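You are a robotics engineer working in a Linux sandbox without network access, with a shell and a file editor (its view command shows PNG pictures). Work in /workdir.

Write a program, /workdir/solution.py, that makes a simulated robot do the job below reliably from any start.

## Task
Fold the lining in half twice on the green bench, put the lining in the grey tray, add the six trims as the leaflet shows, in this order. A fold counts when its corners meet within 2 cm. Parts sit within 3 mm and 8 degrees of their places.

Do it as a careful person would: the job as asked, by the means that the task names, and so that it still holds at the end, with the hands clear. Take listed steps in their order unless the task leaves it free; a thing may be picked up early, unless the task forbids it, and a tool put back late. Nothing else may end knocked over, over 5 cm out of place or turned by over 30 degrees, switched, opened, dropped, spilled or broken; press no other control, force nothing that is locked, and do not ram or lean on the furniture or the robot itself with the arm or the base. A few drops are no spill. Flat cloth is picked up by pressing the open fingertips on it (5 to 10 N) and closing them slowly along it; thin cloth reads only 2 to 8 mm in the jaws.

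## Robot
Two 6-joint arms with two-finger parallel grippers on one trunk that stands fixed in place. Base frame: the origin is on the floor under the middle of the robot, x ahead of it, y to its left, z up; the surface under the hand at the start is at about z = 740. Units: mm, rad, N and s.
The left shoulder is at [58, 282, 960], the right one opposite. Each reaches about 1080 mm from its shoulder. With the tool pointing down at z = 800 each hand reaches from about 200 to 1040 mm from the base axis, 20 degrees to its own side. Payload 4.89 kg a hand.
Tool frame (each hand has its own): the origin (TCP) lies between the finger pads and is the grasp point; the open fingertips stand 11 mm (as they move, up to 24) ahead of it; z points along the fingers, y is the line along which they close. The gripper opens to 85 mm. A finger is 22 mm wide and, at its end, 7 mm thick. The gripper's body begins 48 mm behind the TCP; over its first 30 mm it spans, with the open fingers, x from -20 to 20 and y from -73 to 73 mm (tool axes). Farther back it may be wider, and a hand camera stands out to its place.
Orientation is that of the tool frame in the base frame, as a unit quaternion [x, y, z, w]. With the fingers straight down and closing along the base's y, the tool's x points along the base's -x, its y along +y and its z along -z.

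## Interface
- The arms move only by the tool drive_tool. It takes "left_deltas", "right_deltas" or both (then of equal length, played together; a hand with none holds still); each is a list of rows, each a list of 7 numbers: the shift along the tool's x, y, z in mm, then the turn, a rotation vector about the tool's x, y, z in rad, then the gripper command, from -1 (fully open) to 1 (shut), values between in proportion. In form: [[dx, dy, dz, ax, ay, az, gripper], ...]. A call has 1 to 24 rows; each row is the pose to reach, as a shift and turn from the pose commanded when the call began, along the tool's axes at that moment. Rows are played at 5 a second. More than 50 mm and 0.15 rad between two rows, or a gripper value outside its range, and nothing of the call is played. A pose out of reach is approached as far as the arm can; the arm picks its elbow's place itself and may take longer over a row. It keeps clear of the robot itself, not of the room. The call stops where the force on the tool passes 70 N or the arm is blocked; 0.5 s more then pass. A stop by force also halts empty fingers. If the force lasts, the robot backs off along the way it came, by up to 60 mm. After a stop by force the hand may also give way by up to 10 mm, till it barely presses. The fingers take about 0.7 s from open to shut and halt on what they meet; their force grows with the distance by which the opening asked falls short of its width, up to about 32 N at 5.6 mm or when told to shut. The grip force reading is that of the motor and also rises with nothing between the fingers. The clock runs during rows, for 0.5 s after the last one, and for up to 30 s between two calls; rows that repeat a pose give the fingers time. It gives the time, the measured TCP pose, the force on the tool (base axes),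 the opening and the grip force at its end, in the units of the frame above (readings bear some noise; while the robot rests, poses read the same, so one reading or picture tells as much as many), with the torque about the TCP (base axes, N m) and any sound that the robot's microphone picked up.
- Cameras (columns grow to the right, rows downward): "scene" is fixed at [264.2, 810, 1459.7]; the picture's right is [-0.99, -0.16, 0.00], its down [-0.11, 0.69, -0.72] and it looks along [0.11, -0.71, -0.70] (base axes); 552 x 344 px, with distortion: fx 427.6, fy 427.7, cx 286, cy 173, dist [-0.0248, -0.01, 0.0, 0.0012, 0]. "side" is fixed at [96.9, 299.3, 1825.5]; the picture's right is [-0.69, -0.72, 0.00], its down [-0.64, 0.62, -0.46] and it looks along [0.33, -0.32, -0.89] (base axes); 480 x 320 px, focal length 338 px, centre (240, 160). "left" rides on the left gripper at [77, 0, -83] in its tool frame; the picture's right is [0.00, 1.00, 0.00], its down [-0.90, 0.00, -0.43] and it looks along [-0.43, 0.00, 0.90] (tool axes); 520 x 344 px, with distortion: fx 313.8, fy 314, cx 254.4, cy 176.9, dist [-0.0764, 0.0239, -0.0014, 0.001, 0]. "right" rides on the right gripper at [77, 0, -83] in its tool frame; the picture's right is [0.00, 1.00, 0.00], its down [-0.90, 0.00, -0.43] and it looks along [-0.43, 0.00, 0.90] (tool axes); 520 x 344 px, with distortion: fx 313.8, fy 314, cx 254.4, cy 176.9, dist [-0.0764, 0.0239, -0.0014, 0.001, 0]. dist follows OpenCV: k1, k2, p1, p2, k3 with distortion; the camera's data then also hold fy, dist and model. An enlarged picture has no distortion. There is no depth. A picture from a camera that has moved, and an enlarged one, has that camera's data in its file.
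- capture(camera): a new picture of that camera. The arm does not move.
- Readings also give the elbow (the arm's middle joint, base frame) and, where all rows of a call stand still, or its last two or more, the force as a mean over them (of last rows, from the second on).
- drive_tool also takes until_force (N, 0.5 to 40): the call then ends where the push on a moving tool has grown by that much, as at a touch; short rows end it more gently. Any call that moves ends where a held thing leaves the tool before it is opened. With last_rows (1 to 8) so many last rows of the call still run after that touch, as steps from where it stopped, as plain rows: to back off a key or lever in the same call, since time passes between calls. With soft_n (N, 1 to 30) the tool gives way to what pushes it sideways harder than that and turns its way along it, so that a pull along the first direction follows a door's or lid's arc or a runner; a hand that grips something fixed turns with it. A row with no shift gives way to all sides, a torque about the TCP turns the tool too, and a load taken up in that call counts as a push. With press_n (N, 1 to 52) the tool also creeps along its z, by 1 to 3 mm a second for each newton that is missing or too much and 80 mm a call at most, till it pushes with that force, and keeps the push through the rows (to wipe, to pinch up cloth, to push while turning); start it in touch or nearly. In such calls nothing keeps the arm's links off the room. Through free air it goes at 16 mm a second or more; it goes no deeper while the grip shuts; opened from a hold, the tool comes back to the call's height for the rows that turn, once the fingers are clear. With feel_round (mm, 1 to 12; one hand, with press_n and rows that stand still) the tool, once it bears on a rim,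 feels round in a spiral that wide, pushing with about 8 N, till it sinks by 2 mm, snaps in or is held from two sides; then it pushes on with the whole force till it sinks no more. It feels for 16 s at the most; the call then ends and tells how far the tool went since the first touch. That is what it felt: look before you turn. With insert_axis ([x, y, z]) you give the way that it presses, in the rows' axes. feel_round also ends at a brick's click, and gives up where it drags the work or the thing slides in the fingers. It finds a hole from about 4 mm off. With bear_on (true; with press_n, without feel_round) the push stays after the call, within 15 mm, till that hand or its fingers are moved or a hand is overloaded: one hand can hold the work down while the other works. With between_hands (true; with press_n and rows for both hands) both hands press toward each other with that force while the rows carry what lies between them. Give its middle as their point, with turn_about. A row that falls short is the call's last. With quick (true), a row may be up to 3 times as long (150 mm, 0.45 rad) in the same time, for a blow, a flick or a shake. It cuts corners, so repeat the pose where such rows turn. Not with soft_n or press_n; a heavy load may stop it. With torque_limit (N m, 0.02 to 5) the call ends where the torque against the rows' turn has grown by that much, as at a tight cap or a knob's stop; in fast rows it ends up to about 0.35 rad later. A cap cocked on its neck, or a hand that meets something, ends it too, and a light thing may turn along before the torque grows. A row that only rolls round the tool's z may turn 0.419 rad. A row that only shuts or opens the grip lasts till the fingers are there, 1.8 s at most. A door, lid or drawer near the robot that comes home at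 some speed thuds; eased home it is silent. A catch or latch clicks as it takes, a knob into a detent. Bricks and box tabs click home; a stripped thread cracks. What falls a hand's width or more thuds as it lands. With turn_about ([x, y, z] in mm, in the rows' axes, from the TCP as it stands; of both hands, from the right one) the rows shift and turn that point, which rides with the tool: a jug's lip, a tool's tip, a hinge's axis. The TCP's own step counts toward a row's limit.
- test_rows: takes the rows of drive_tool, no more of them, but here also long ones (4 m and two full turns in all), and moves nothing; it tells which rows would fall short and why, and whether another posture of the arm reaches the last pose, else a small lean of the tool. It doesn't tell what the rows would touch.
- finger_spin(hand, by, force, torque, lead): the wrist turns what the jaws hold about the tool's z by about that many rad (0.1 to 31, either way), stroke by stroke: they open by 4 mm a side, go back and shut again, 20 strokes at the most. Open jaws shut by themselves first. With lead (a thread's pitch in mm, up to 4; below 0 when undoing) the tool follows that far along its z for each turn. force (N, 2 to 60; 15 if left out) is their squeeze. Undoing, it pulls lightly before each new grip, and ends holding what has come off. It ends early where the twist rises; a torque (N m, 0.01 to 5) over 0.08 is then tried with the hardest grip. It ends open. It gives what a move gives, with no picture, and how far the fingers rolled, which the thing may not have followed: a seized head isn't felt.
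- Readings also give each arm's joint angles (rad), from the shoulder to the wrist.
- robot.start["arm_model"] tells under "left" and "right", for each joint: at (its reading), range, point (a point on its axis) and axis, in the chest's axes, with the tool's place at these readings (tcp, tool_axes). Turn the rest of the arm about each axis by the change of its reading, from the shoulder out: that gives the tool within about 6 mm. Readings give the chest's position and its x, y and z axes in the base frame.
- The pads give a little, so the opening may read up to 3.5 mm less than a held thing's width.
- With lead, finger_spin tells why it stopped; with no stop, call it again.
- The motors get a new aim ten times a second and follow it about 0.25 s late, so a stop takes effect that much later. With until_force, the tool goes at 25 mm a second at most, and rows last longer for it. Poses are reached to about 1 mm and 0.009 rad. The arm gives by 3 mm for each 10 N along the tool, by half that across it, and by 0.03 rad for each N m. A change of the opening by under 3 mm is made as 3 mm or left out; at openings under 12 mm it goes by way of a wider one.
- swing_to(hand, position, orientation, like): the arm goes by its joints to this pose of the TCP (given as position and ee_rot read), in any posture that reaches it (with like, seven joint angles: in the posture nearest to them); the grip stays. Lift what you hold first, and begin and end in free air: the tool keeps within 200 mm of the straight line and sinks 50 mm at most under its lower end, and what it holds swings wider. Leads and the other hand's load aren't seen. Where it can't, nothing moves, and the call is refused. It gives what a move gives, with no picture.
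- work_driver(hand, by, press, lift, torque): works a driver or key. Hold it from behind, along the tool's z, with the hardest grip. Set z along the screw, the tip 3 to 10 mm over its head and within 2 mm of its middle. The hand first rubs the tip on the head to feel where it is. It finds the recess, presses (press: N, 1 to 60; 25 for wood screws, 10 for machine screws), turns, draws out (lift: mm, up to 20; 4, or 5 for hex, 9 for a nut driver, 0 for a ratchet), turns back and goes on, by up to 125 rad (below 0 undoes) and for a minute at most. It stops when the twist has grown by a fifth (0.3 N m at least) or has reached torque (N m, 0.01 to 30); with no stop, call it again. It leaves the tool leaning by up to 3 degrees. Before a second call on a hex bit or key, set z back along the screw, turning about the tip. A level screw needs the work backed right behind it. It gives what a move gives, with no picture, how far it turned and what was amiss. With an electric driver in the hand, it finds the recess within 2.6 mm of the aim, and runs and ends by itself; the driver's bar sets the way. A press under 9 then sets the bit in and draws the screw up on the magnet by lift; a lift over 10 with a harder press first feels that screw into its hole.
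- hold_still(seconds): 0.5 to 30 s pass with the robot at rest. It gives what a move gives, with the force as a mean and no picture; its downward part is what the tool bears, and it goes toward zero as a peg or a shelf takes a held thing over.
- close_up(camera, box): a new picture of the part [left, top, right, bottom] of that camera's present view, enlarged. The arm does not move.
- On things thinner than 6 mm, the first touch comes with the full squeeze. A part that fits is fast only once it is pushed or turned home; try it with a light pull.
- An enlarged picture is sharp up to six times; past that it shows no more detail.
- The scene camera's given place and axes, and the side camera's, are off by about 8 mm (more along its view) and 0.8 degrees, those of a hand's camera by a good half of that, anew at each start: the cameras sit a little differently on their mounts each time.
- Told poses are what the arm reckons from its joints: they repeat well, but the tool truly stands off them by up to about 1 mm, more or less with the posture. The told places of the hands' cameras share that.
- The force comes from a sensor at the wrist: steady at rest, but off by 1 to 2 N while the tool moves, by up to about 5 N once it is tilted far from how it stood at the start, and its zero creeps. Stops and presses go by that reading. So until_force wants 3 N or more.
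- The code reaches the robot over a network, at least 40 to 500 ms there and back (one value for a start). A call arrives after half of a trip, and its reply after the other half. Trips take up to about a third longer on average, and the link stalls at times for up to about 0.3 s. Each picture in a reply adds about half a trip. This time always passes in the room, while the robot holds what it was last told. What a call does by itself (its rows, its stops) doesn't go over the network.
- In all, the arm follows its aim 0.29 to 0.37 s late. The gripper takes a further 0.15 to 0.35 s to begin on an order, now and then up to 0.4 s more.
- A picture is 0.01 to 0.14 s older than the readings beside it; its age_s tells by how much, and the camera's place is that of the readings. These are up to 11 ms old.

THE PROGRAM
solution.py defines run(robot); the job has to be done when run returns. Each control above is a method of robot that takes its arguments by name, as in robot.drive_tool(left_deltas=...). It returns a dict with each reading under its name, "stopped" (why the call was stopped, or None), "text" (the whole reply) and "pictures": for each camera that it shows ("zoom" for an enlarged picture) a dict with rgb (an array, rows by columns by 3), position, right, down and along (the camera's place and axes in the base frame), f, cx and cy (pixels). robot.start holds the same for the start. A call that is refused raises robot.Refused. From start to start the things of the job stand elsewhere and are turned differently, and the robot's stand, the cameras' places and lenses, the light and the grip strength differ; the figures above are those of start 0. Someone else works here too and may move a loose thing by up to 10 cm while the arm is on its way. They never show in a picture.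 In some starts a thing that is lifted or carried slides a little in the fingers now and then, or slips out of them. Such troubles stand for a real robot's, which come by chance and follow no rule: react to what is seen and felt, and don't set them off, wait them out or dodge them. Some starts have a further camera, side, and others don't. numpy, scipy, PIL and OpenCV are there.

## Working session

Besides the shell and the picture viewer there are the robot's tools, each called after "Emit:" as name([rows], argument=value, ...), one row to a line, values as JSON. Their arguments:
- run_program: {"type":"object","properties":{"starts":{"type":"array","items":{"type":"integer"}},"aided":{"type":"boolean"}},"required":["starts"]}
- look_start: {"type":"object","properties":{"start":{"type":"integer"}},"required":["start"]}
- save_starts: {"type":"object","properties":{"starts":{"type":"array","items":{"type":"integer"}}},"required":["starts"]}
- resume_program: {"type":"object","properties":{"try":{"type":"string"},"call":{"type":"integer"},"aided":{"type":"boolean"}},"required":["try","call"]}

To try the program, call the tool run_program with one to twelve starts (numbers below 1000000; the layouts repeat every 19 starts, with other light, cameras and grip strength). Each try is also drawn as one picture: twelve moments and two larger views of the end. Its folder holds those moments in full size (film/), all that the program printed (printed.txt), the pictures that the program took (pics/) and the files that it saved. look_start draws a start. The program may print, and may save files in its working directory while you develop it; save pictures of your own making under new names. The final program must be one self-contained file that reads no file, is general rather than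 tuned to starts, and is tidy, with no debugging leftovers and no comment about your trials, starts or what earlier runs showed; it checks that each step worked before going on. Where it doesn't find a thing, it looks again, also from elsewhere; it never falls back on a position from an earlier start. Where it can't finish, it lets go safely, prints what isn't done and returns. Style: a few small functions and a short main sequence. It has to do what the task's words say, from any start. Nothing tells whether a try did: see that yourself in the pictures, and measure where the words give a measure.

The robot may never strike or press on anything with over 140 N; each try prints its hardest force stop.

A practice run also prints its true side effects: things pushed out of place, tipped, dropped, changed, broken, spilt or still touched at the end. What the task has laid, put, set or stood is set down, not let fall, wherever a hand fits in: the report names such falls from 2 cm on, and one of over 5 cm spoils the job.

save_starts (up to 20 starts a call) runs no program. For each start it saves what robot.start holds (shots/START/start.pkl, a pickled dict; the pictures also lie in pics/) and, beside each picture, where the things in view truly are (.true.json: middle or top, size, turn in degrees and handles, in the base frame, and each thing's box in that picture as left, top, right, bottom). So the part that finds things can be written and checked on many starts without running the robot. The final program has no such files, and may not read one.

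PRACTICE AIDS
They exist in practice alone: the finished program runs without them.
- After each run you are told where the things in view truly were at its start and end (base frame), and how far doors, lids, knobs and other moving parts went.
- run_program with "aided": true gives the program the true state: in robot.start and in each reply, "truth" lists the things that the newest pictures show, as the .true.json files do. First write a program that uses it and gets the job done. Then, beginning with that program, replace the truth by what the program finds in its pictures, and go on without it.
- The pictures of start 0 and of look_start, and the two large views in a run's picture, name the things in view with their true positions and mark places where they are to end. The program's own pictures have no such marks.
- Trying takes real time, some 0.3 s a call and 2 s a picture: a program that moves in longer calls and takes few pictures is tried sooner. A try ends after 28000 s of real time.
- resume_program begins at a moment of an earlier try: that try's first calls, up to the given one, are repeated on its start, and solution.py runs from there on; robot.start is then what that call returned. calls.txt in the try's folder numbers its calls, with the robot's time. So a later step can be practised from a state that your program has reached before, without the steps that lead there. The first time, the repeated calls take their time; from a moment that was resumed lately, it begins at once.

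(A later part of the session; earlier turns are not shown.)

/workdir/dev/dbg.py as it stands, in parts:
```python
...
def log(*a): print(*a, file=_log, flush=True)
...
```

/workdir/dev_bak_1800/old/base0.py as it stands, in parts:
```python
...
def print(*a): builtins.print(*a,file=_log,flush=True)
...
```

```bash
cd /workdir; cat tmp/pick.py; python3 - <<'E'
from PIL import Image
d='runs/087_start609/pics/'
ims=[Image.open(d+f).convert('RGB') for f in ['560_left.png','567_left.png','574_left.png','601_zoom.png']]
W=Image.new('RGB',(1560,1032))
for i,im in enumerate(ims):
    if i<3: im=im.crop((130,120,390,292))
    W.paste(im.resize((780,516),Image.LANCZOS),((i%2)*780,(i//2)*516))
W.save('tmp/a.png')
E
awk '/RESULT bobbin/{n++} n>=2' runs/087_start604/log.txt | cut -c1-220; awk '/RESULT bobbin/{n++} n>=2' runs/087_start607/log.txt | cut -c1-220
```

```text
import cv2,glob,numpy as np,sys
# pick.py ncols run_start:sNNN,sNNN ... 
n=int(sys.argv[1]); W=min(1500//n,520);H=W*344//520; ims=[]
for a in sys.argv[2:]:
    r,ids=a.split(':'); d=sorted(glob.glob('/workdir/runs/'+r.replace('_','_start')+'*'))[-1]
    for i in ids.split(','):
        x=glob.glob(d+'/s%03d_*.png'%int(i))[0]
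        im=cv2.resize(cv2.imread(x),(W,H),interpolation=cv2.INTER_AREA); cv2.putText(im,r+' '+x.split('/')[-1][:-4],(3,12),0,.4,(0,255,255)); ims.append(im)
while len(ims)%n: ims.append(np.zeros((H,W,3),np.uint8))
cv2.imwrite('/workdir/tmp/a.png',np.vstack([np.hstack(ims[i:i+n]) for i in range(0,len(ims),n)]))
RESULT bobbin 838.3
[362-403 s103 t838 r1170] add_trim  Sighting{'place': '[470.  117.5 756.9]', 'score': '0.5', 'up': '[0. 0. 1.]', 'tilt': '0.0', 'middle': '[470.  117.5 756.9]', 'grey': '[144. 150. 159.]'} ((Shape{'name': 'webbing roll',
  [418 s109 t862] guess <buc 0.51 [271.1 360.3 737.2] t8 err[ 1.1  0.3 -8.8] t0> <buc 0.46 [271.8 358.6 744.5] t2 err[ 1.8 -1.4 -1.5] t0>
  [419 s109 t862] grasp 50 51.58 -4.04 53.59
  [421 s110 t869] again <buc 0.59 [271.5 357.7 746.5] t3 err[ 1.5 -2.3  0.5] t0> [-0.1 -0.5  2.1]
  [423 s110 t876] gripped -0.71 32.9
  [424 s110 t876] aside 2.48 [419.9 508.  767. ] [-0.3  0.  -0.9] -0.0
    !call 427 drive_tool [('until_force', 4)] stopped=stopped in row 1 (left hand): the force on the tool changed by as much as w []
  [446 s116 t913] guess <buc 0.53 [412.4 508.2 746.2] t6 err[1.4 0.2 0.2] t0> <buc 0.50 [412.3 507.3 745.3] t0 err[ 1.3 -0.7 -0.7] t0>
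  [447 s116 t913] grasp 0 2.34 0.47 227.37
  [449 s117 t920] again <buc 0.47 [413.4 506.9 742.5] t4 err[ 2.4 -1.1 -3.5] t0> [ 1.  -0.1 -2.9]
  [451 s117 t926] gripped -0.42 32.6
  [452 s117 t926] seat -90.15 5.88
  [456 s118 t935] inhand <buc 0.50 [544.   75.3 793.3] t5 err[-2.   1.3  3.3] t0> [ 2.3 -2.7 10.4] [-0.1  0.  14.4] [-4.7 -0.8] 2.54
  [456 s118 t935] tray <tra 0.26 [470.2 118.9 756.9] t0 err[  1.2  -0.1 -17.1] t0 y-0.8/0.0> [-0.3  0.5  0. ]
    !call 458 drive_tool [('until_force', 6)] stopped=stopped in row 1 (left hand): the force on the tool changed by as much as w []
  [458 s118 t939] down2 [ 0.1  1.  14.4] [0.1 0.7 1. ] True
  [459 s118 t943] felt {} [ 0.9  0.6 13.4] [0.1 1.6 9.7]
    !call 460 drive_tool [('press_n', 9), ('feel_round', 4)] stopped=None ['the left tool went since the first touch: [-0.6, 3.8, -2.3]']
  [460 s118 t960] felt {'feel_round': 4} [ 0.2  4.3 10.8] [-4.6  1.  10.2]
  [463 s119 t963] inhand <buc 0.50 [543.5  73.6 781.1] t2 err[-1.5 -2.4  0.1] t4> [-0.7 -1.8 14.2] [ 2.3 -0.  10.4] [-4.8 -1.8] 2.01
  [463 s119 t963] tray <tra 0.29 [468.4 125.2 756.9] t0 err[ -1.6  -1.8 -17.1] t0 y-0.3/-1.0> [-1.5  7.   0. ]
    !call 465 drive_tool [('until_force', 6)] stopped=stopped in row 1 (left hand): the force on the tool changed by as much as w []
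  [465 s119 t967] down2 [ 0.4 -0.  11. ] [ 0.2 -0.1  2.8] True
  [466 s119 t971] felt {} [ 0.4 -0.3 10.7] [0.1 0.4 9.2]
    !call 467 drive_tool [('press_n', 9), ('feel_round', 4)] stopped=stopped in row 14 (left hand): it sank and bears again, or is held from two ['the left tool went since the first touch: [1.6, -1.0, -7.2]']
  [467 s119 t976] felt {'feel_round': 4} [ 2.  -1.   3.3] [0.7 0.7 3.1]
  [479 s123 t993] seated <tra 0.50 [470.5 125.8 757.2] t0 err[  1.5  -1.2 -16.8] t0 y-0.6/-1.0> <buc 0.54 [545.5  78.8 762.8] t2 err[ 1.5 -1.2 -1.2] t0> [ 0.5 -1.3  0.5] -0.04
RESULT buckle 993.4
[403-479 s123 t993 r1318] add_trim  Sighting{'place': '[470.5 125.8 757.2]', 'score': '0.5', 'up': '[0. 0. 1.]', 'tilt': '0.0', 'middle': '[470.5 125.8 757.2]', 'grey': '[144. 150. 159.]'} ((Shape{'name': 'webbing roll',
RESULT bobbin 808.0
[396-435 s113 t808 r1041] add_trim  Sighting{'place': '[470.1 120.1 757.2]', 'score': '0.5', 'up': '[-0.  0.  1.]', 'tilt': '0.0', 'middle': '[470.1 120.1 757.2]', 'grey': '[159.  166.5 171. ]'} ((Shape{'name': 'webbing 
  [450 s119 t832] guess <buc 0.49 [349.3 382.4 761.2] t4 err[1.3 0.4 3.2] t13> <buc 0.55 [348.8 382.5 757.1] t13 err[ 0.8  0.5 -0.9] t13>
  [451 s119 t832] grasp 40 44.81 24.78 77.35
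  [453 s120 t838] again <buc 0.52 [349.  382.4 756.1] t14 err[ 1.   0.4 -1.9] t13> [ 0.  -0.2 -1. ]
  [455 s120 t844] gripped -0.82 33.1
  [456 s120 t844] aside 1.92 [439.9 490.3 766.2] [-0.2 -0.1 -1. ] 30.0
    !call 458 drive_tool [] stopped=stopped in row 5 (left hand): the held thing left the tool; the commanded p []
    !call 460 drive_tool [('until_force', 4)] stopped=stopped in row 1 (left hand): the force on the tool passed its limit at 70  []
  [460 s120 t853] failed a hand met something
  [478 s126 t878] guess <buc 0.46 [390.6 433.3 741.6] t10 err[-0.4  1.3 -4.4] t0> <buc 0.45 [391.1 431.8 745. ] t1 err[ 0.1 -0.2 -1. ] t0>
  [479 s126 t878] grasp 0 1.61 4.99 142.12
  [481 s127 t885] again <buc 0.48 [391.8 432.3 743.3] t2 err[ 0.8  0.3 -2.7] t0> [ 0.6  0.3 -1.7]
    !call 482 drive_tool [('until_force', 5)] stopped=stopped in row 1 (left hand): the force on the tool changed by as much as w []
  [482 s127 t888] failed the fingers could not get round the buckle
  [500 s133 t914] guess <buc 0.45 [391.  433.  743.6] t8 err[-0.   1.  -2.4] t0> <buc 0.46 [391.1 431.9 744.8] t0 err[ 0.1 -0.1 -1.2] t0>
  [501 s133 t914] grasp 40 44.66 -264.84 98.84
  [503 s134 t922] again <buc 0.54 [390.2 433.4 741.6] t3 err[-0.8  1.4 -4.4] t0> [-0.8  1.7 -3.2]
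  [505 s134 t928] gripped -0.31 64.0
  [506 s134 t928] aside 4.27 [412.  515.7 760.3] [-0.  0. -1.] 90.0
    !call 509 drive_tool [('until_force', 4)] stopped=stopped in row 1 (left hand): the force on the tool changed by as much as w []
  [528 s140 t963] guess <buc 0.49 [412.8 515.9 743.2] t8 err[ 0.8  0.9 -2.8] t0> <buc 0.49 [412.6 515.  744.9] t1 err[ 0.6  0.  -1.1] t0>
  [529 s140 t963] grasp 0 2.62 -0.36 229.04
  [531 s141 t969] again <buc 0.50 [413.  515.1 743.5] t2 err[ 1.   0.1 -2.5] t0> [ 0.4 -0.1 -1.5]
  [533 s141 t975] gripped -0.14 32.4
  [534 s141 t975] seat -89.97 6.21
  [538 s142 t984] inhand <buc 0.48 [543.9  76.6 788.3] t5 err[-1.1  1.6  2.3] t0> [ 1.2 -0.7 14.3] [ 0.2  0.  14.8] [-4.6 -1. ] 1.29
  [538 s142 t984] tray <tra 0.31 [469.7 120.8 757.2] t0 err[ -0.3   0.8 -16.8] t0 y-0.7/0.0> [-1.  -0.2  0. ]
    !call 540 drive_tool [('until_force', 6)] stopped=stopped in row 1 (left hand): the force on the tool changed by as much as w []
  [540 s142 t988] down2 [ 0.5  0.  10.5] [ 1.9 -0.6 -0.1] True
  [541 s142 t991] felt {} [0.7 0.  3. ] [ 1.2 -1.3  9.4]
  [553 s146 t1009] seated <tra 0.52 [469.9 120.1 757.7] t0 err[ -0.1   0.1 -16.3] t0 y-0.1/0.0> <buc 0.52 [544.6  76.1 762.5] t2 err[-0.4  1.1 -1.5] t0> [-0.1  1.3 -0.3] -0.52
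RESULT buckle 1009.1
[435-553 s146 t1009 r1202] add_trim  Sighting{'place': '[469.9 120.1 757.7]', 'score': '0.5', 'up': '[-0.  0.  1.]', 'tilt': '0.0', 'middle': '[469.9 120.1 757.7]', 'grey': '[159.  166.5 171. ]'} ((Shape{'name': 'webbing
```

View /workdir/tmp/a.png

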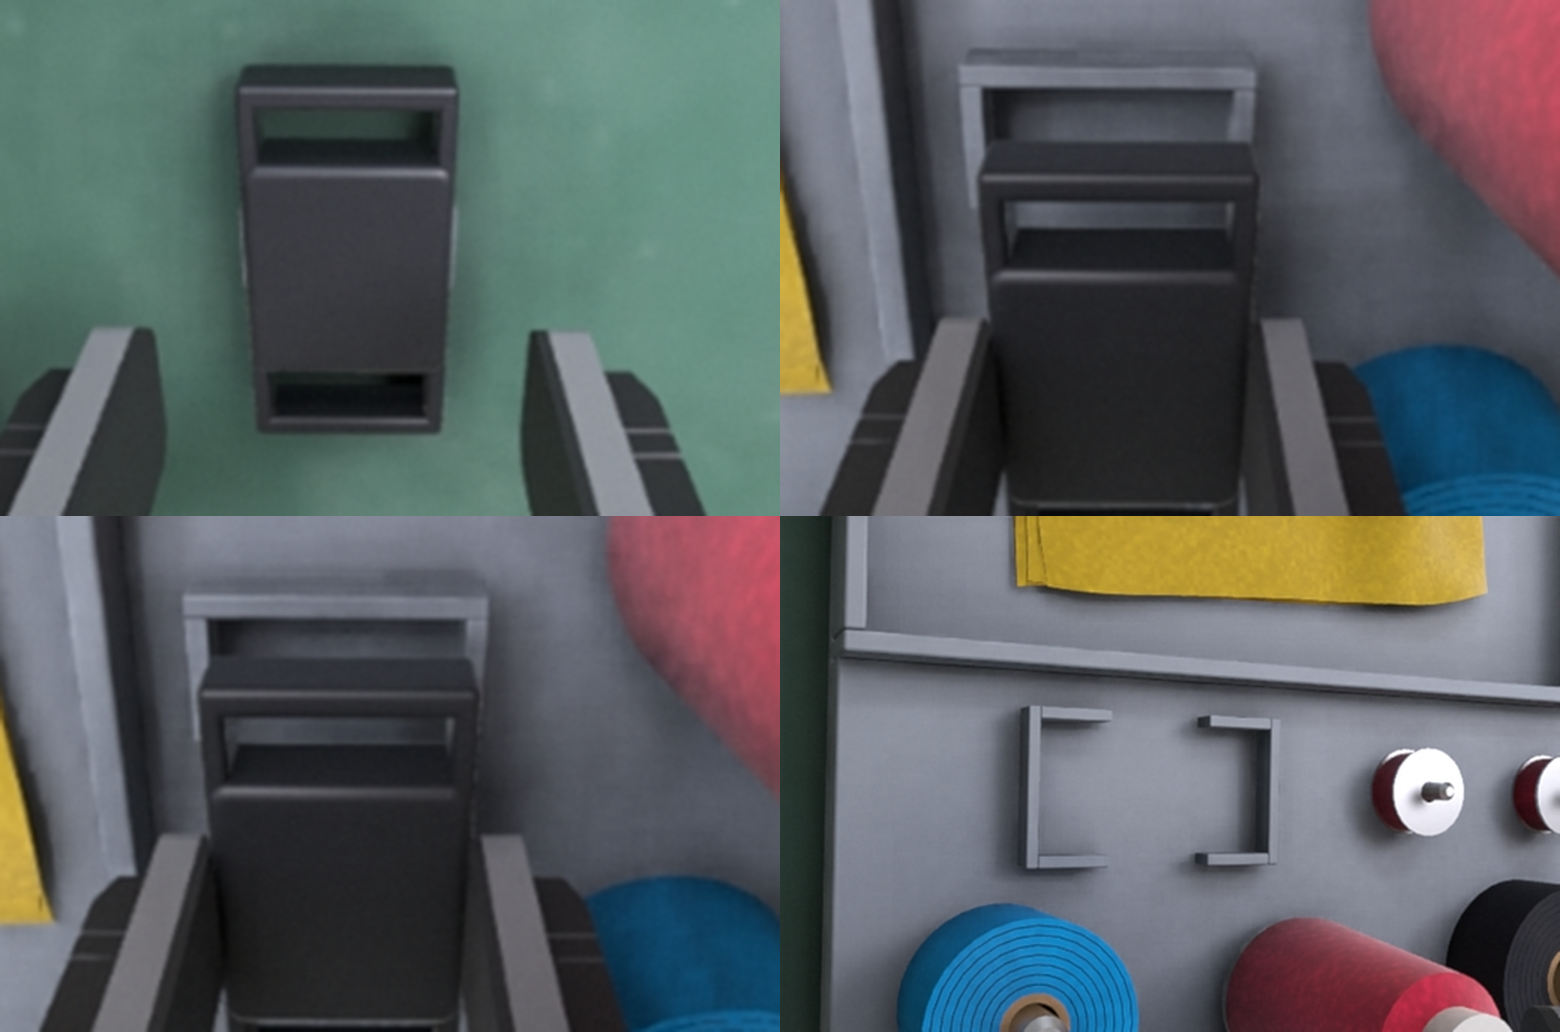

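```bash
cd /workdir; grep -h "seated" runs/0[78]*/log.txt | python3 -c "
import sys,re,collections,numpy as np
D=collections.defaultdict(list)
for l in sys.stdin:
    m=re.search(r'> <(\w+) ([\d.]+) .*?err\[([^\]]*)\]',l)
    if not m: continue
    e=np.array(m.group(3).split(),float)
    D[m.group(1),bool(np.linalg.norm(e[:2])<5)].append(float(m.group(2)))
for k in sorted(D): print(k,len(D[k]),np.sort(D[k])[:6],np.sort(D[k])[-3:])
"; grep -vE "^\s+!call|slide|find_lining" runs/087_start604/log.txt | sed -n 1,34p | cut -c1-330; cat dev/e59.py | head -80
```

```text
('bob', False) 1 [0.08] [0.08]
('bob', True) 67 [0.41 0.43 0.43 0.45 0.45 0.45] [0.55 0.56 0.57]
('buc', False) 2 [0.28 0.28] [0.28 0.28]
('buc', True) 30 [0.45 0.46 0.47 0.48 0.49 0.49] [0.54 0.55 0.55]
('thr', False) 3 [0.15 0.16 0.17] [0.15 0.16 0.17]
('thr', True) 34 [0.38 0.44 0.44 0.45 0.45 0.45] [0.47 0.48 0.48]
('web', True) 34 [0.52 0.53 0.53 0.54 0.54 0.55] [0.59 0.59 0.6 ]
('zip', True) 34 [0.49 0.51 0.52 0.52 0.52 0.52] [0.56 0.58 0.58]
site [ 455.4 -226.3] spot [ 492. -430.] wall -778.0
[0-45 s14 t76 r88] survey   ->  
[48-48 s15 t82 r93] opening_pull  L area 0.33 c[ 492.3 -478.7] size[206.9 211.8] fill 0.724 rot 0 ['C[ 442.3 -373.9] d0.8', 'C[ 587.2 -549.4] d0.9', 'C[ 472.1 -583.8] d5.3', 'C[ 435.4 -572.8] d7.0'] TRUE [[443, -518, 741], [434, -497, 758], [440, -371, 741], [587, -550, 741]] open 0.31 ()  -> [[ 467.8 -397.7]
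 [ 349.5 -236.4]] 
[56-56 s16 t100 r125] opening_pull  L area 0.42 c[ 419.4 -352. ] size[192.6 309.8] fill 0.675 rot 11 ['C[ 539.1 -389.1] d0.9', 'C[ 324.8 -224.3] d1.0', 'C[ 381.6 -517.3] d2.1', 'C[ 444.6 -513.6] d2.5'] TRUE [[437, -501, 741], [336, -345, 741], [323, -222, 741], [539, -390, 741]] open 0.41 ([ 349.5 -236.4])  -> [[ 508.3 -375.3]
 [ 663.1 -467.3]] 
[64-64 s17 t119 r154] opening_pull  L area 0.69 c[ 510.2 -407. ] size[300.  307.9] fill 0.719 rot 24 ['C[ 685.8 -474.2] d1.0', 'C[ 506.8 -220.1] d1.0', 'C[ 370.9 -340. ] d1.2', 'C[ 380.3 -519.1] d2.6'] TRUE [[437, -503, 741], [368, -338, 741], [507, -218, 741], [686, -474, 741]] open 0.67 ([ 349.5 -236.4] [ 663.1 -467.3])  -> [[
 [ 299.9 -312.1]] 
[72-72 s18 t136 r180] towing_pull  L area 0.91 c[ 485.2 -387.9] size[311.1 312.4] fill 0.901 rot 24 ['C[ 553.8 -194.5] d0.8', 'C[ 287.2 -312.4] d0.9', 'C[ 683.4 -474.5] d0.9', 'C[ 446.4 -548.9] d4.5'] TRUE [[438, -504, 741], [284, -311, 741], [554, -192, 741], [684, -475, 741]] open 0.88 [ 0.4 -0.9]  -> [[ 387.3 -511. ]
 [ 375.4 -538.6]] 
[80-80 s19 t155 r206] towing_pull  L area 0.94 c[ 479.1 -394.9] size[313.7 312.3] fill 0.918 rot 24 ['C[ 555.  -199.2] d0.9', 'C[ 277.4 -329.2] d0.9', 'C[ 677.7 -481.4] d1.0', 'C[ 435.5 -560.8] d3.4'] TRUE [[424, -520, 742], [274, -327, 741], [555, -197, 741], [678, -483, 741]] open 0.9 [ 0.4 -0.9]  -> [[ 654.8 -470.5]
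 [ 730.3 -431.5]] 
[88-88 s20 t174 r231] towing_pull  L area 0.99 c[ 535.6 -399.1] size[316.6 314.7] fill 0.953 rot 35 ['C[ 575.1 -186.5] d0.8', 'C[ 322.1 -361.7] d1.0', 'C[ 748.6 -444.9] d1.0'] TRUE [[482, -553, 741], [319, -361, 741], [575, -184, 741], [749, -445, 741]] open 0.95 [ 0.6 -0.8]  -> [[ 460.9 -536.3]
 [ 441.8 -619.1]] 
[96-96 s21 t193 r257] towing_pull  L area 0.98 c[ 511.3 -468.6] size[318.8 312.8] fill 0.948 rot 37 ['C[ 540.6 -254.4] d0.8', 'C[ 297.2 -442.8] d0.9', 'C[ 725.6 -503.5] d1.0'] TRUE [[470, -618, 741], [294, -442, 741], [540, -252, 741], [726, -503, 741]] open 0.95 [ 0.6 -0.8]  -> [[ 440.7 -609.4]
 [ 448.6 -694.1]] 
[104-104 s22 t212 r284] towing_pull  L area 0.98 c[ 500.  -535.9] size[319.2 312.7] fill 0.942 rot 44 ['C[ 503.6 -320.6] d0.9', 'C[ 285.2 -537.2] d1.0', 'C[ 715.9 -545.2] d1.1', 'C[ 457.6 -725.8] d2.0'] TRUE [[475, -688, 741], [282, -536, 741], [503, -318, 741], [717, -544, 741]] open 0.94 [ 0.7 -0.7]  -> [[ 690.1 -541.9]
 [ 747.3 -479.1]] 
[112-112 s23 t228 r304] towing_pull  L area 0.99 c[ 554.2 -514.5] size[314.1 318. ] fill 0.956 rot -35 ['C[ 519.1 -300.3] d0.8', 'C[ 340.6 -552. ] d0.8', 'C[ 769.9 -483.1] d1.0', 'C[ 563.2 -713.8] d1.9'] TRUE [[556, -686, 741], [338, -552, 741], [518, -298, 741], [771, -483, 741]] open 0.96 [ 0.8 -0.6]  -> [[ 523.7 -328.6]
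 [ 380.8 -236.4]] 
RESULT flat [[575, -605, 741], [282, -512, 741], [374, -213, 741], [669, -312, 741]] sides [307, 307, 312, 311] open 0.98 top 748.0 {}
  NOTE pressed l[ 518.2 -278.7  766.1] F[ 0.8 -0.3  5.5] g1.9/42.9 r[ 432.5 -548.3  765.9] F[ 0.  -0.3  0.4] g1.9/42.8
[120-124 s24 t269 r373] pinch  {'left': '([ 517.7 -278.8] )', 'right': '([ 431.9 -548.9] )'} 42.0  ->  l[ 518.2 -278.7  766.1] F[ 0.8 -0.3  5.5] g1.9/42.9 r[ 432.5 -548.3  765.9] F[ 0.  -0.3  0.4] g1.9/42.8
  NOTE hang [[-11, -380, -137], [-12, -380, -139], [-4, -66, -142], [0, -73, -144]]
[120-131 s25 t294 r445] first_fold   {'left': '[ 521.6 -266.5]', 'right': '[ 428.  -561.2]'}  -> [370.6 -84.9] 
RESULT strip True[162. 320.] [[509, -382, 742], [507, -381, 741], [508, -64, 741], [512, -70, 741]] sides [312, 2, 317, 7] open 0.5 top 756.0 {}
ORDER [1, 0, 3, 2] heading -18
  NOTE corner [504.6 -68.  766.1] 0 0 [ 436.2 -132.8  880.1] TRUE [[509, -382, 742], [507, -380, 741], [504, -67, 767], [503, -73, 766]]
[136-147 s28 t332 r514] raise_end  [370.6 -84.9]  -> [504.6 -68.  766.1] 
  NOTE held [array([-26.9,  -3. , -17.5]), array([-29.7,  -0.6, -23.4])] l[491.2 -77.9 790.9] F[-0.2 -2.   1.2] g1.9/39.2 r[ 431.6 -156.5  892.8] F[-0.8 -0.6 -2.7] g1.9/42.9
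[147-151 s29 t347 r546] take_corners  [504.6 -68.  766.1]  -> [29.8 22. ] 
  NOTE tail [ 485.2 -208.1] 4.054399369131208 112.94881672730384 [29.8 22. ] 30 TRUE [[484, -207, 742], [483, -208, 741], [516, -45, 942], [511, -49, 936]]
  NOTE tail [ 483.  -187.2] 16.716934176673153 112.94881672730384 [29.8 22. ] 30 TRUE [[483, -186, 741], [482, -187, 741], [483, -155, 819], [478, -154, 812]]
  NOTE down [array([-23.9,   0.3, -18.4]), array([-28.8,   1.3, -23.6])] l[ 450.3 -181.4  773.3] F[-10.   -1.1   3.1] g1.9/39.1 r[ 341.6 -200.3  778.9] F[9.2 4.5 1.5] g1.9/43.1
_ff, _sf, _pit, _run, _at = first_fold, second_fold, put_in_tray, run, add_trim
_fl = find_lining; _stage = ['']; _ends = [None]
def first_fold(rig, bench, ends):
    tlog('RESULT flat'); _ends[0] = (tcorners(), ends); r = _ff(rig, bench, ends); _stage[0] = 'strip'; return r
def second_fold(*a):
    r = _sf(*a); _stage[0] = 'packet'; return r
def find_lining(rig, *a):
    r = _fl(rig, *a)
    if _stage[0] == 'strip': tlog('RESULT strip ' + str(is_strip(r)) + str(r.size)); order(*_ends[0])
    if _stage[0] == 'packet': layers('packet ' + _short(r).split('[\'')[0], r.ahead); tlog('RESULT packet')
    _stage[0] = ''
    return r
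_note = note
def note(tag, *a):
    if tag == 'stowed': layers(f'tray{a[1] or ""} ' + _short(a[0]).split('[\'')[0], a[0].ahead); tlog(f'RESULT tray{a[1] or ""}')
    else: _note(tag, *a)
def add_trim(rig, tray, placed):
    _at(rig, tray, placed); log('RESULT', KIT[len(placed)][0].name, rig.state['clock'])
_sv = survey
def survey(rig):
    b = _sv(rig); keep(rig, b); log('site', b.site, 'spot', b.spot, 'wall', b.wall); return b
trace('find_lining', 'first_fold', 'raise_end', 'take_corners', 'second_fold', 'put_in_tray', 'survey', 'put_down', 'opening_pull', 'towing_pull', 'fold_lining', 'stow_lining', 'add_trim', 'find_tray', state=('pinch', 'slide'))
def run(robot):
    try: _run(robot)
    except Exception:
        import traceback; log('RESULT CRASH', traceback.format_exc()[-600:])
CAP[0] = 1100
```

```bash
cd /workdir; grep -vE "^\s+!call|slide|find_lining" runs/087_start604/log.txt | sed -n 35,42p | cut -c1-330; cat tmp/lay.py; python3 - <<'E'
import glob,re,numpy as np
rows=[]
for d in sorted(glob.glob('runs/08[0-7]_start*')):
    try: t=open(d+'/log.txt').read()
    except: continue
    tails=re.findall(r'NOTE tail \[([^\]]*)\] ([-\d.e]+) ([\d.]+) \[([^\]]*)\] (\d+)',t)
    if len(tails)<2: continue
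    s=int(d.split('start')[1])
    m=re.search(r'RESULT packet[^\[]*(\[\[.*?\]\])',t)
    dn=re.search(r'NOTE down \[array\(\[([^\]]*)\]\), array\(\[([^\]]*)\]\)\] l\[([^\]]*)\] F\[([^\]]*)\].*?r\[([^\]]*)\] F\[([^\]]*)\]',t)
    if not m: continue
    C=np.array(eval(m.group(1)))[:,:2]
    sp=max(np.linalg.norm(a-b) for a in C for b in C)
    print(d[5:],s%19,'tail',tails[0][0],round(float(tails[0][1])),'|',tails[1][0],round(float(tails[1][1])),'w',round(float(tails[1][2])),'ins',tails[1][3],'tr',tails[1][4],'sp',round(sp), 'F',dn.group(4) if dn else '')
E
```

```text
[151-168 s32 t395 r684] second_fold   L area 0.53 c[ 435.7 -226. ] size[162. 320.] fill 0.976 rot 0 ['C[ 509.6 -381.7] d1.2', 'C[356.6 -70.2] d1.4', 'C[ 357.  -384.4] d1.4', 'C[508.3 -67. ] d1.5'] TRUE [[486, -192, 741], [485, -192, 741], [480, -212, 741], [476, -210, 741]] open 0.26 [29.8 22. ]  -> [ 384.9 -134.4] 
LAY packet L area 0.27 c[ 394.5 -145.8] size[168.9 160.4] fill 0.967 rot 10  (1,0) (-12,-16) (-8,-19) = 20 z [1 1 1 1] L1 [ -65 -569] g 20.0 F [-0.4  0.1  1.2]
RESULT packet [[486, -192, 741], [485, -192, 741], [480, -212, 741], [476, -210, 741]] sides [20, 1, 20, 4] open 0.26 top 756.0 {}
[45-172 s33 t402 r690] fold_lining    -> L area 0.27 c[ 394.5 -145.8] size[168.9 160.4] fill 0.967 rot 10 ['C[457.7 -56.3] d1.1', 'C[ 329.9 -232.9] d1.2', 'C[300.7 -83.9] d1.2', 'C[ 477.3 -212. ] d3.6'] TRUE [[486, -192, 741], [485, -192, 741], [480, -212, 741], [476, -210, 741]] open 0.26 
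[173-184 s38 t424 r709] find_tray   -> Sighting{'place': '[471.4 118.7 757. ]', 'score': '0.6', 'up': '[-0.  0.  1.]', 'tilt': '0.0', 'middle': '[471.4 118.7 757. ]', 'grey': '[144. 150. 159.]'} 
  NOTE pressed l[ 392.8 -129.1  766.7] F[-1.3  4.3 12.6] g6.3/15.5 r[ 450.2 -420.2 1080.2] F[-0.6 -0.2 -0.4] g85.1/0.0
[184-188 s38 t439 r735] pinch  {'left': '([386.1 -95.2] )'} 69.0 -1 12  ->  l[ 392.8 -129.1  766.7] F[-1.3  4.3 12.6] g6.3/15.5 r[ 450.2 -420.2 1080.2] F[-0.6 -0.2 -0.4] g85.1/0.0
LAY shut (1,1) (-13,-22) (-10,-24) = 26 z [1 1 1 1] L1 [ 76 -81] g 6.3 F [-1.3  4.3 12.6]
import glob,re,sys
for f in sorted(glob.glob('/workdir/runs/%s_*/log.txt'%sys.argv[1])):
    t=open(f).read(); v=re.search(r'VARIANT \d+ (.*)',t)
    print(f.split('start')[1].split('/')[0], int(f.split('start')[1].split('/')[0])%19, v.group(1).replace("'",'') if v else '')
    for l in re.findall(r'^LAY (?:packet|in|tray).*',t,re.M):
        m=re.search(r'LAY (\w+).*?(\(\S+\) \(\S+\) \(\S+\) = \d+)',l); c=re.search(r'c\[(.*?)\] size\[(.*?)\] fill (\S+) rot (\S+)',l)
        print('    ',m.group(1).ljust(7),m.group(2).ljust(34),*(c.groups() if c else ['g',re.search(r' g (\S+)',l).group(1)]))
082_start551 0 tail  490.8 -205.2 6 |  487.4 -186.6 18 w 111 ins 30.8 21.  tr 30 sp 10 F -2.3  0.4  1.2
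082_start552 1 tail  492.8 -207.8 1 |  492.8 -197.4 7 w 109 ins 30.  20.3 tr 30 sp 7 F -9.4 -1.8 -0.2
082_start553 2 tail  489.  -208.3 5 |  487.6 -189.8 15 w 111 ins 30.  20.7 tr 30 sp 7 F  2.  -1.7 -1. 
082_start554 3 tail  509.6 -247.5 3 |  508.8 -231.5 11 w 110 ins 29.9 21.2 tr 21 sp 36 F -7.  -0.5  1.6
082_start555 4 tail  489.5 -203.1 6 |  487.4 -185.2 17 w 110 ins 30.4 20.9 tr 30 sp 10 F 0.6 1.4 2.9
082_start556 5 tail  510.3 -217.9 0 |  509.6 -218.2 0 w 112 ins 29.9 20.  tr 27 sp 7 F -1.1  1.5  1.3
082_start557 6 tail  491.5 -248.6 2 |  489.9 -238.3 8 w 110 ins 30.2 20.5 tr 24 sp 6 F  1.1  1.1 -1. 
082_start558 7 tail  487.5 -245.  0 |  487.4 -232.8 7 w 110 ins 29.9 20.7 tr 24 sp 9 F -11.2  -2.6   0.3
082_start559 8 tail  486.4 -209.  3 |  485.4 -190.9 13 w 112 ins 29.8 20.2 tr 30 sp 7 F -2.6  0.9  1.6
082_start560 9 tail  515.3 -179.3 4 |  515.4 -175.  7 w 117 ins 30.2 20.6 tr 30 sp 10 F -1.6 -0.9  0.2
082_start561 10 tail  492.2 -204.7 3 |  490.2 -191.5 9 w 111 ins 29.7 21.3 tr 30 sp 11 F -7.3 -3.2  0.6
082_start562 11 tail  490.7 -208.9 2 |  489.3 -198.5 7 w 109 ins 30. 21. tr 30 sp 7 F -7.7 -1.7  1.4
083_start564 13 tail  488.6 -210.7 5 |  487.1 -188.5 19 w 112 ins 30.3 20.8 tr 30 sp 12 F -1.   0.7 -0.5
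083_start565 14 tail  491.3 -205.  3 |  490.2 -190.6 11 w 110 ins 30.4 20.3 tr 30 sp 7 F  0.5 -0.1  0.7
083_start566 15 tail  489.9 -208.7 3 |  487.6 -192.5 12 w 111 ins 30.3 22.1 tr 30 sp 9 F  1.3 -0.2  0.5
083_start567 16 tail  484.2 -206.4 5 |  481.2 -183.2 19 w 112 ins 30.2 21.5 tr 30 sp 13 F 0.1 4.3 2.1
083_start568 17 tail  496.4 -211.  3 |  497.  -202.5 8 w 115 ins 30.  21.4 tr 30 sp 9 F -0.8  1.   0.8
083_start569 18 tail  490.5 -209.  0 |  490.5 -195.6 8 w 107 ins 30.  21.4 tr 30 sp 8 F -10.   -1.8  -0.9
083_start570 0 tail  496.6 -221.  -2 |  497.1 -216.1 2 w 110 ins 30.4 20.8 tr 30 sp 9 F -0.2  1.8  0.8
083_start571 1 tail  486.5 -208.9 1 |  486.3 -193.  9 w 110 ins 29.7 21.9 tr 30 sp 9 F -6.5 -3.9 -0.2
083_start572 2 tail  487.6 -206.9 4 |  485.  -187.3 16 w 110 ins 29.9 22.1 tr 30 sp 12 F -2.5 -1.3  0.5
083_start573 3 tail  507.5 -243.6 2 |  507.3 -228.9 10 w 110 ins 29.7 19.4 tr 21 sp 6 F  0.4 -0.1  1.4
083_start574 4 tail  488.5 -205.1 6 |  486.3 -182.5 20 w 110 ins 30.  21.1 tr 30 sp 7 F -6.3 -2.2  0.8
084_start575 5 tail  503.4 -215.8 -1 |  502.9 -216.6 -1 w 116 ins 29.8 19.6 tr 30 sp 8 F -4.1 -0.6 -0.1
084_start576 6 tail  491.8 -248.8 0 |  492.5 -238.4 6 w 108 ins 30.3 21.1 tr 24 sp 7 F 0.3 0.7 4.2
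084_start577 7 tail  488.  -253.5 1 |  487.7 -235.4 11 w 112 ins 29.4 22.1 tr 21 sp 9 F  0.7 -1.   2.1
084_start578 8 tail  481.1 -211.1 4 |  479.9 -188.1 17 w 114 ins 29.7 21.6 tr 30 sp 24 F  0.1 -2.8  1.4
084_start579 9 tail  491.  -172.5 2 |  490.  -158.2 11 w 111 ins 30.1 22.  tr 30 sp 8 F  0.5 -0.2  3. 
084_start581 11 tail  492.1 -202.9 5 |  490.4 -188.  13 w 110 ins 30.  20.6 tr 30 sp 7 F -3.3  0.  -0.1
084_start582 12 tail  495.  -213.1 7 |  492.6 -196.2 18 w 112 ins 30.1 21.1 tr 30 sp 21 F -5.3 -2.6 -0.5
084_start583 13 tail  488.6 -208.  4 |  486.2 -188.1 16 w 112 ins 29.  21.9 tr 30 sp 11 F -3.6 -1.3  0.3
084_start584 14 tail  486.5 -205.  2 |  485.3 -188.  12 w 113 ins 29.4 21.3 tr 30 sp 9 F -1.  -0.2  2.9
084_start585 15 tail  487.1 -207.2 3 |  484.8 -189.8 13 w 112 ins 29.4 21.6 tr 30 sp 9 F -0.6  0.9  2.3
084_start586 16 tail  487.  -202.3 5 |  484.9 -181.5 17 w 111 ins 30.4 21.1 tr 30 sp 16 F 0.6 0.3 1.1
085_start580 10 tail  513.4 -222.1 -4 |  513.1 -222.1 -4 w 105 ins 30. 21. tr 27 sp 8 F -0.9  2.   1.8
086_start589 0 tail  489. -206. 5 |  486.4 -187.9 15 w 112 ins 30.  21.2 tr 30 sp 6 F -0.6 -0.3  2.5
086_start590 1 tail  494.2 -207.7 2 |  494.4 -198.8 6 w 107 ins 29.5 21.8 tr 30 sp 11 F -2.9  1.8  3. 
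086_start591 2 tail  495.6 -208.7 4 |  495.6 -197.7 10 w 111 ins 30.3 20.9 tr 30 sp 12 F -2.1  2.   1.3
086_start592 3 tail  510.  -251.6 0 |  509.4 -241.4 5 w 112 ins 29.5 19.9 tr 18 sp 8 F -8.4 -1.7  1. 
086_start593 4 tail  490.2 -204.9 5 |  490.3 -186.1 16 w 109 ins 30.4 21.6 tr 30 sp 4 F -5.  -1.2  1.2
086_start594 5 tail  490.9 -211.4 1 |  491.3 -205.9 5 w 110 ins 30.1 20.4 tr 30 sp 9 F 1.3 0.  1.8
086_start595 6 tail  486.4 -247.8 2 |  485.1 -233.2 10 w 112 ins 29.2 21.8 tr 24 sp 4 F -9.4 -2.4  0.1
086_start596 7 tail  487.2 -254.8 3 |  486.8 -240.4 11 w 111 ins 30.4 21.5 tr 21 sp 6 F 0.8 0.8 4.8
086_start597 8 tail  489.2 -209.  2 |  488.3 -193.9 11 w 111 ins 30.1 20.2 tr 30 sp 4 F -0.6 -0.2  1.1
086_start598 9 tail  495.8 -168.3 7 |  494.5 -152.8 17 w 110 ins 30.1 20.1 tr 30 sp 11 F -2.  -0.5  0.5
086_start599 10 tail  495.7 -205.4 1 |  495.4 -197.7 5 w 109 ins 29.7 21.3 tr 30 sp 9 F -7.2 -1.2  0.5
086_start600 11 tail  493.9 -213.1 2 |  493.2 -208.  5 w 101 ins 29.6 21.6 tr 30 sp 14 F -0.4 -0.2  0.2
087_start601 12 tail  512.  -214.6 3 |  512.3 -214.  4 w 117 ins 30.  19.6 tr 27 sp 24 F -0.7 -0.1  5.1
087_start602 13 tail  490.  -203.6 6 |  487.3 -181.1 20 w 112 ins 30.1 23.4 tr 30 sp 9 F -3.9 -1.5  0.8
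087_start603 14 tail  496.  -209.3 2 |  496.2 -201.  7 w 109 ins 30.4 20.7 tr 30 sp 8 F  0.5 -1.   0.3
087_start604 15 tail  485.2 -208.1 4 |  483.  -187.2 17 w 113 ins 29.8 22.  tr 30 sp 21 F -10.   -1.1   3.1
087_start605 16 tail  485.1 -205.3 3 |  483.3 -189.  13 w 114 ins 29.7 20.8 tr 30 sp 9 F -1.4  1.5  0.8
087_start606 17 tail  495.2 -207.3 3 |  494.1 -196.2 9 w 110 ins 30.  21.1 tr 30 sp 6 F  0.  -0.3  2.1
087_start607 18 tail  489.3 -208.9 0 |  488.2 -198.1 5 w 111 ins 29.7 21.3 tr 30 sp 8 F -8.4 -1.5 -0.1
087_start608 0 tail  486.7 -203.4 5 |  485. -184. 16 w 110 ins 30.6 21.7 tr 30 sp 10 F -0.1 -0.7  0.6
087_start609 1 tail  496.4 -210.6 2 |  496.9 -201.5 7 w 110 ins 29.7 21.1 tr 30 sp 10 F 0.8 1.3 1.9
087_start610 2 tail  489.1 -208.2 3 |  488.6 -192.4 12 w 111 ins 30.4 21.8 tr 30 sp 11 F -9.6 -3.6  0.6
087_start620 12 tail  501.3 -208.2 7 |  501.5 -195.9 15 w 113 ins 30.3 20.5 tr 30 sp 20 F -3.7 -1.8  2.7
087_start639 12 tail  491.7 -203.7 5 |  489.3 -185.1 16 w 110 ins 29.9 21.8 tr 30 sp 7 F -1.7 -0.4 -0.4
```

```bash
cd /workdir; for s in 087_start601 087_start620 087_start639 084_start582; do echo == $s; grep -E "RESULT flat|RESULT strip|NOTE hang|ORDER|NOTE corner|NOTE held|NOTE down|LAY packet" runs/$s/log.txt | cut -c1-200; grep -cE "opening_pull|towing_pull" runs/$s/log.txt; grep -E "opening_pull|towing_pull" runs/$s/log.txt | sed -E 's/\[[0-9]+-[0-9]+ (s[0-9]+) .*\] (opening|towing)_pull  L area ([0-9.]+).*/\1 \2 \3/' | tr '\n' ';'; echo; done
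```

```text
== 087_start601
RESULT flat [[440, -521, 741], [319, -238, 741], [473, -194, 742], [719, -383, 748]] sides [311, 307, 160, 310] open 0.83 top 764.0 {}
  NOTE hang [[3, -390, -140], [-7, -79, -143], [8, -70, -142], [1, -384, -142]]
RESULT strip True[163.9 326.1] [[506, -394, 741], [507, -77, 741], [512, -69, 742], [510, -385, 742]] sides [9, 317, 9, 316] open 0.5 top 754.0 {}
ORDER [0, 3, 2, 1] heading 23
  NOTE corner [510.8 -80.1 759.1] 2 9 [ 435.6 -133.2  879.6] TRUE [[506, -394, 741], [509, -82, 760], [515, -74, 771], [510, -385, 742]]
  NOTE held [array([-27.5,   1.4, -17.4]), array([-25.9,  -2.9, -31.7])] l[495.5 -87.1 784.4] F[-0.9  2.1 -0.2] g1.9/26.5 r[ 431.2 -156.9  892.4] F[-1.6 -0.7 -0.5] g1.9/21.8
  NOTE down [array([-28.6,  -1. , -18.5]), array([-19.1,  -1.2, -30.2])] l[ 485.1 -200.7  774.7] F[-0.7 -0.1  5.1] g2.6/26.6 r[ 365.2 -199.   777.6] F[1.6 0.2 1. ] g1.9/22.2
LAY packet L area 0.27 c[ 432.3 -142.3] size[166.1 166.9] fill 0.943 rot 3  (4,10) (-10,-11) (-1,7) = 24 z [1 2 1 3] L1 [  32 -598] g 20.5 F [ 0.  -0.3  0.5]
9
s16 opening 0.29;s17 opening 0.52;s18 opening 0.78;s19 opening 0.85;s20 towing 0.86;s21 opening 0.86;s22 towing 0.86;s23 opening 0.85;s24 towing 0.86;
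== 087_start620
RESULT flat [[348, -436, 741], [358, -126, 741], [527, -185, 742], [663, -439, 741]] sides [315, 310, 179, 288] open 0.88 top 767.0 {}
  NOTE hang [[2, -387, -141], [-2, -73, -143], [10, -69, -142], [6, -380, -140]]
RESULT strip True[162.1 320.7] [[509, -386, 742], [510, -71, 741], [512, -67, 742], [512, -380, 743]] sides [6, 315, 4, 313] open 0.52 top 753.0 {}
ORDER [0, 3, 2, 1] heading -2
  NOTE corner [508.  -72.6 764.8] 1 7 [ 435.3 -129.2  880.8] TRUE [[509, -386, 742], [506, -74, 765], [512, -70, 773], [512, -380, 743]]
  NOTE held [array([-29.1,   0.4, -19.3]), array([-26.7,  -5.3, -27.5])] l[493.9 -81.  790.5] F[-0.1  0.9 -0.5] g2.0/32.1 r[ 430.9 -153.2  893.2] F[-1.  -0.7 -0.4] g2.0/33.1
  NOTE down [array([-17.9,  -0.8, -30.1]), array([-29. ,  -2.1, -20.4])] l[ 469.2 -189.1  773.6] F[-3.7 -1.8  2.7] g2.5/32.6 r[ 359.5 -205.4  777.8] F[4.9 1.9 1.2] g2.0/32.8
LAY packet L area 0.27 c[ 406.9 -145.8] size[165.1 162.5] fill 0.950 rot 14  (2,6) (-9,-7) (3,9) = 19 z [1 1 3 4] L1 [ -87 -573] g 20.5 F [ 0.5 -0.6  0. ]
9
s16 opening 0.29;s17 opening 0.45;s18 opening 0.73;s19 opening 0.84;s20 opening 0.89;s21 towing 0.89;s22 opening 0.90;s23 towing 0.91;s25 opening 0.91;
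== 087_start639
RESULT flat [[575, -598, 741], [287, -481, 741], [409, -191, 741], [694, -318, 741]] sides [304, 310, 314, 312] open 0.98 top 746.0 {}
  NOTE hang [[-10, -385, -138], [-11, -384, -140], [-27, -69, -138], [-6, -74, -142]]
RESULT strip True[161.9 319. ] [[509, -385, 742], [508, -384, 741], [504, -66, 741], [512, -73, 741]] sides [312, 1, 318, 10] open 0.5 top 757.0 {}
ORDER [1, 0, 3, 2] heading -23
  NOTE corner [506.4 -74.  769.4] 0 0 [ 435.3 -135.5  880.6] TRUE [[510, -385, 742], [508, -383, 741], [508, -71, 772], [508, -76, 770]]
  NOTE held [array([-28.8,  -4.1, -20.4]), array([-30.6,  -1.1, -25.4])] l[492.3 -83.4 794.2] F[-2.4 -0.2 -1.2] g2.1/27.6 r[ 431.  -159.5  893. ] F[-0.5  0.4  0.4] g2.1/29.5
  NOTE down [array([-25. ,  -0.6, -20.6]), array([-31.1,   1.2, -25.7])] l[ 458.3 -177.7  772.9] F[-1.7 -0.4 -0.4] g2.1/28.1 r[ 348.5 -196.6  778.3] F[1.5 1.5 1.8] g2.1/29.5
LAY packet L area 0.27 c[ 397.7 -128.7] size[162.8 161.3] fill 0.982 rot 13  (1,0) (-6,0) (1,0) = 7 z [1 2 3 4] L1 [ -86 -560] g 20.4 F [-0.3 -0.3 -0.3]
10
s16 opening 0.29;s17 opening 0.47;s18 opening 0.77;s19 towing 0.79;s20 opening 0.88;s21 towing 0.95;s22 towing 0.93;s23 towing 0.95;s24 towing 0.94;s25 towing 0.94;
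== 084_start582
RESULT flat [[298, -490, 741], [400, -197, 741], [541, -296, 743], [596, -586, 741]] sides [313, 310, 172, 295] open 0.87 top 765.0 {}
  NOTE hang [[2, -379, -140], [-1, -72, -144], [21, -66, -142], [2, -378, -142]]
RESULT strip True[162.1 321.2] [[508, -382, 741], [508, -69, 741], [511, -62, 741], [513, -377, 742]] sides [7, 313, 7, 315] open 0.5 top 752.0 {}
ORDER [0, 3, 2, 1] heading -19
  NOTE corner [509.  -66.8 767.9] 0 0 [ 434.6 -124.3  880.9] TRUE [[508, -382, 741], [502, -72, 761], [510, -66, 771], [513, -377, 742]]
  NOTE held [array([-29.9,   0.8, -13.5]), array([-26.5,  -6.2, -25.1])] l[494.1 -75.3 792.8] F[-0.2  0.7  0.4] g2.0/29.7 r[ 429.8 -148.2  893.4] F[-0.3  1.2 -1.2] g2.0/33.6
  NOTE down [array([-27.1,   8.1, -13.9]), array([-21.3,   0.1, -26.7])] l[ 457.3 -191.4  771.8] F[-5.3 -2.6 -0.5] g2.0/30.4 r[ 349.3 -212.7  777.7] F[4.9 2.7 1.2] g2.0/34.0
LAY packet L area 0.27 c[ 400.4 -143.8] size[166.5 159.8] fill 0.963 rot 16  (5,6) (-13,-5) (-5,13) = 21 z [ 1  1  2 12] L1 [-119 -565] g 20.1 F [0.3 0.2 0. ]
10
s16 opening 0.29;s17 opening 0.50;s18 opening 0.73;s19 opening 0.81;s20 opening 0.85;s21 towing 0.88;s22 opening 0.89;s23 towing 0.89;s24 opening 0.90;s25 towing 0.91;
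```

```bash
cd /workdir; python3 tmp/pick.py 4 087_601:16,17,18,19,20,22,24,25 087_620:17,18,19,20,22,24,25,26 087_639:17,18,19,20,21,22,23,25
```

```text
(no output)
```

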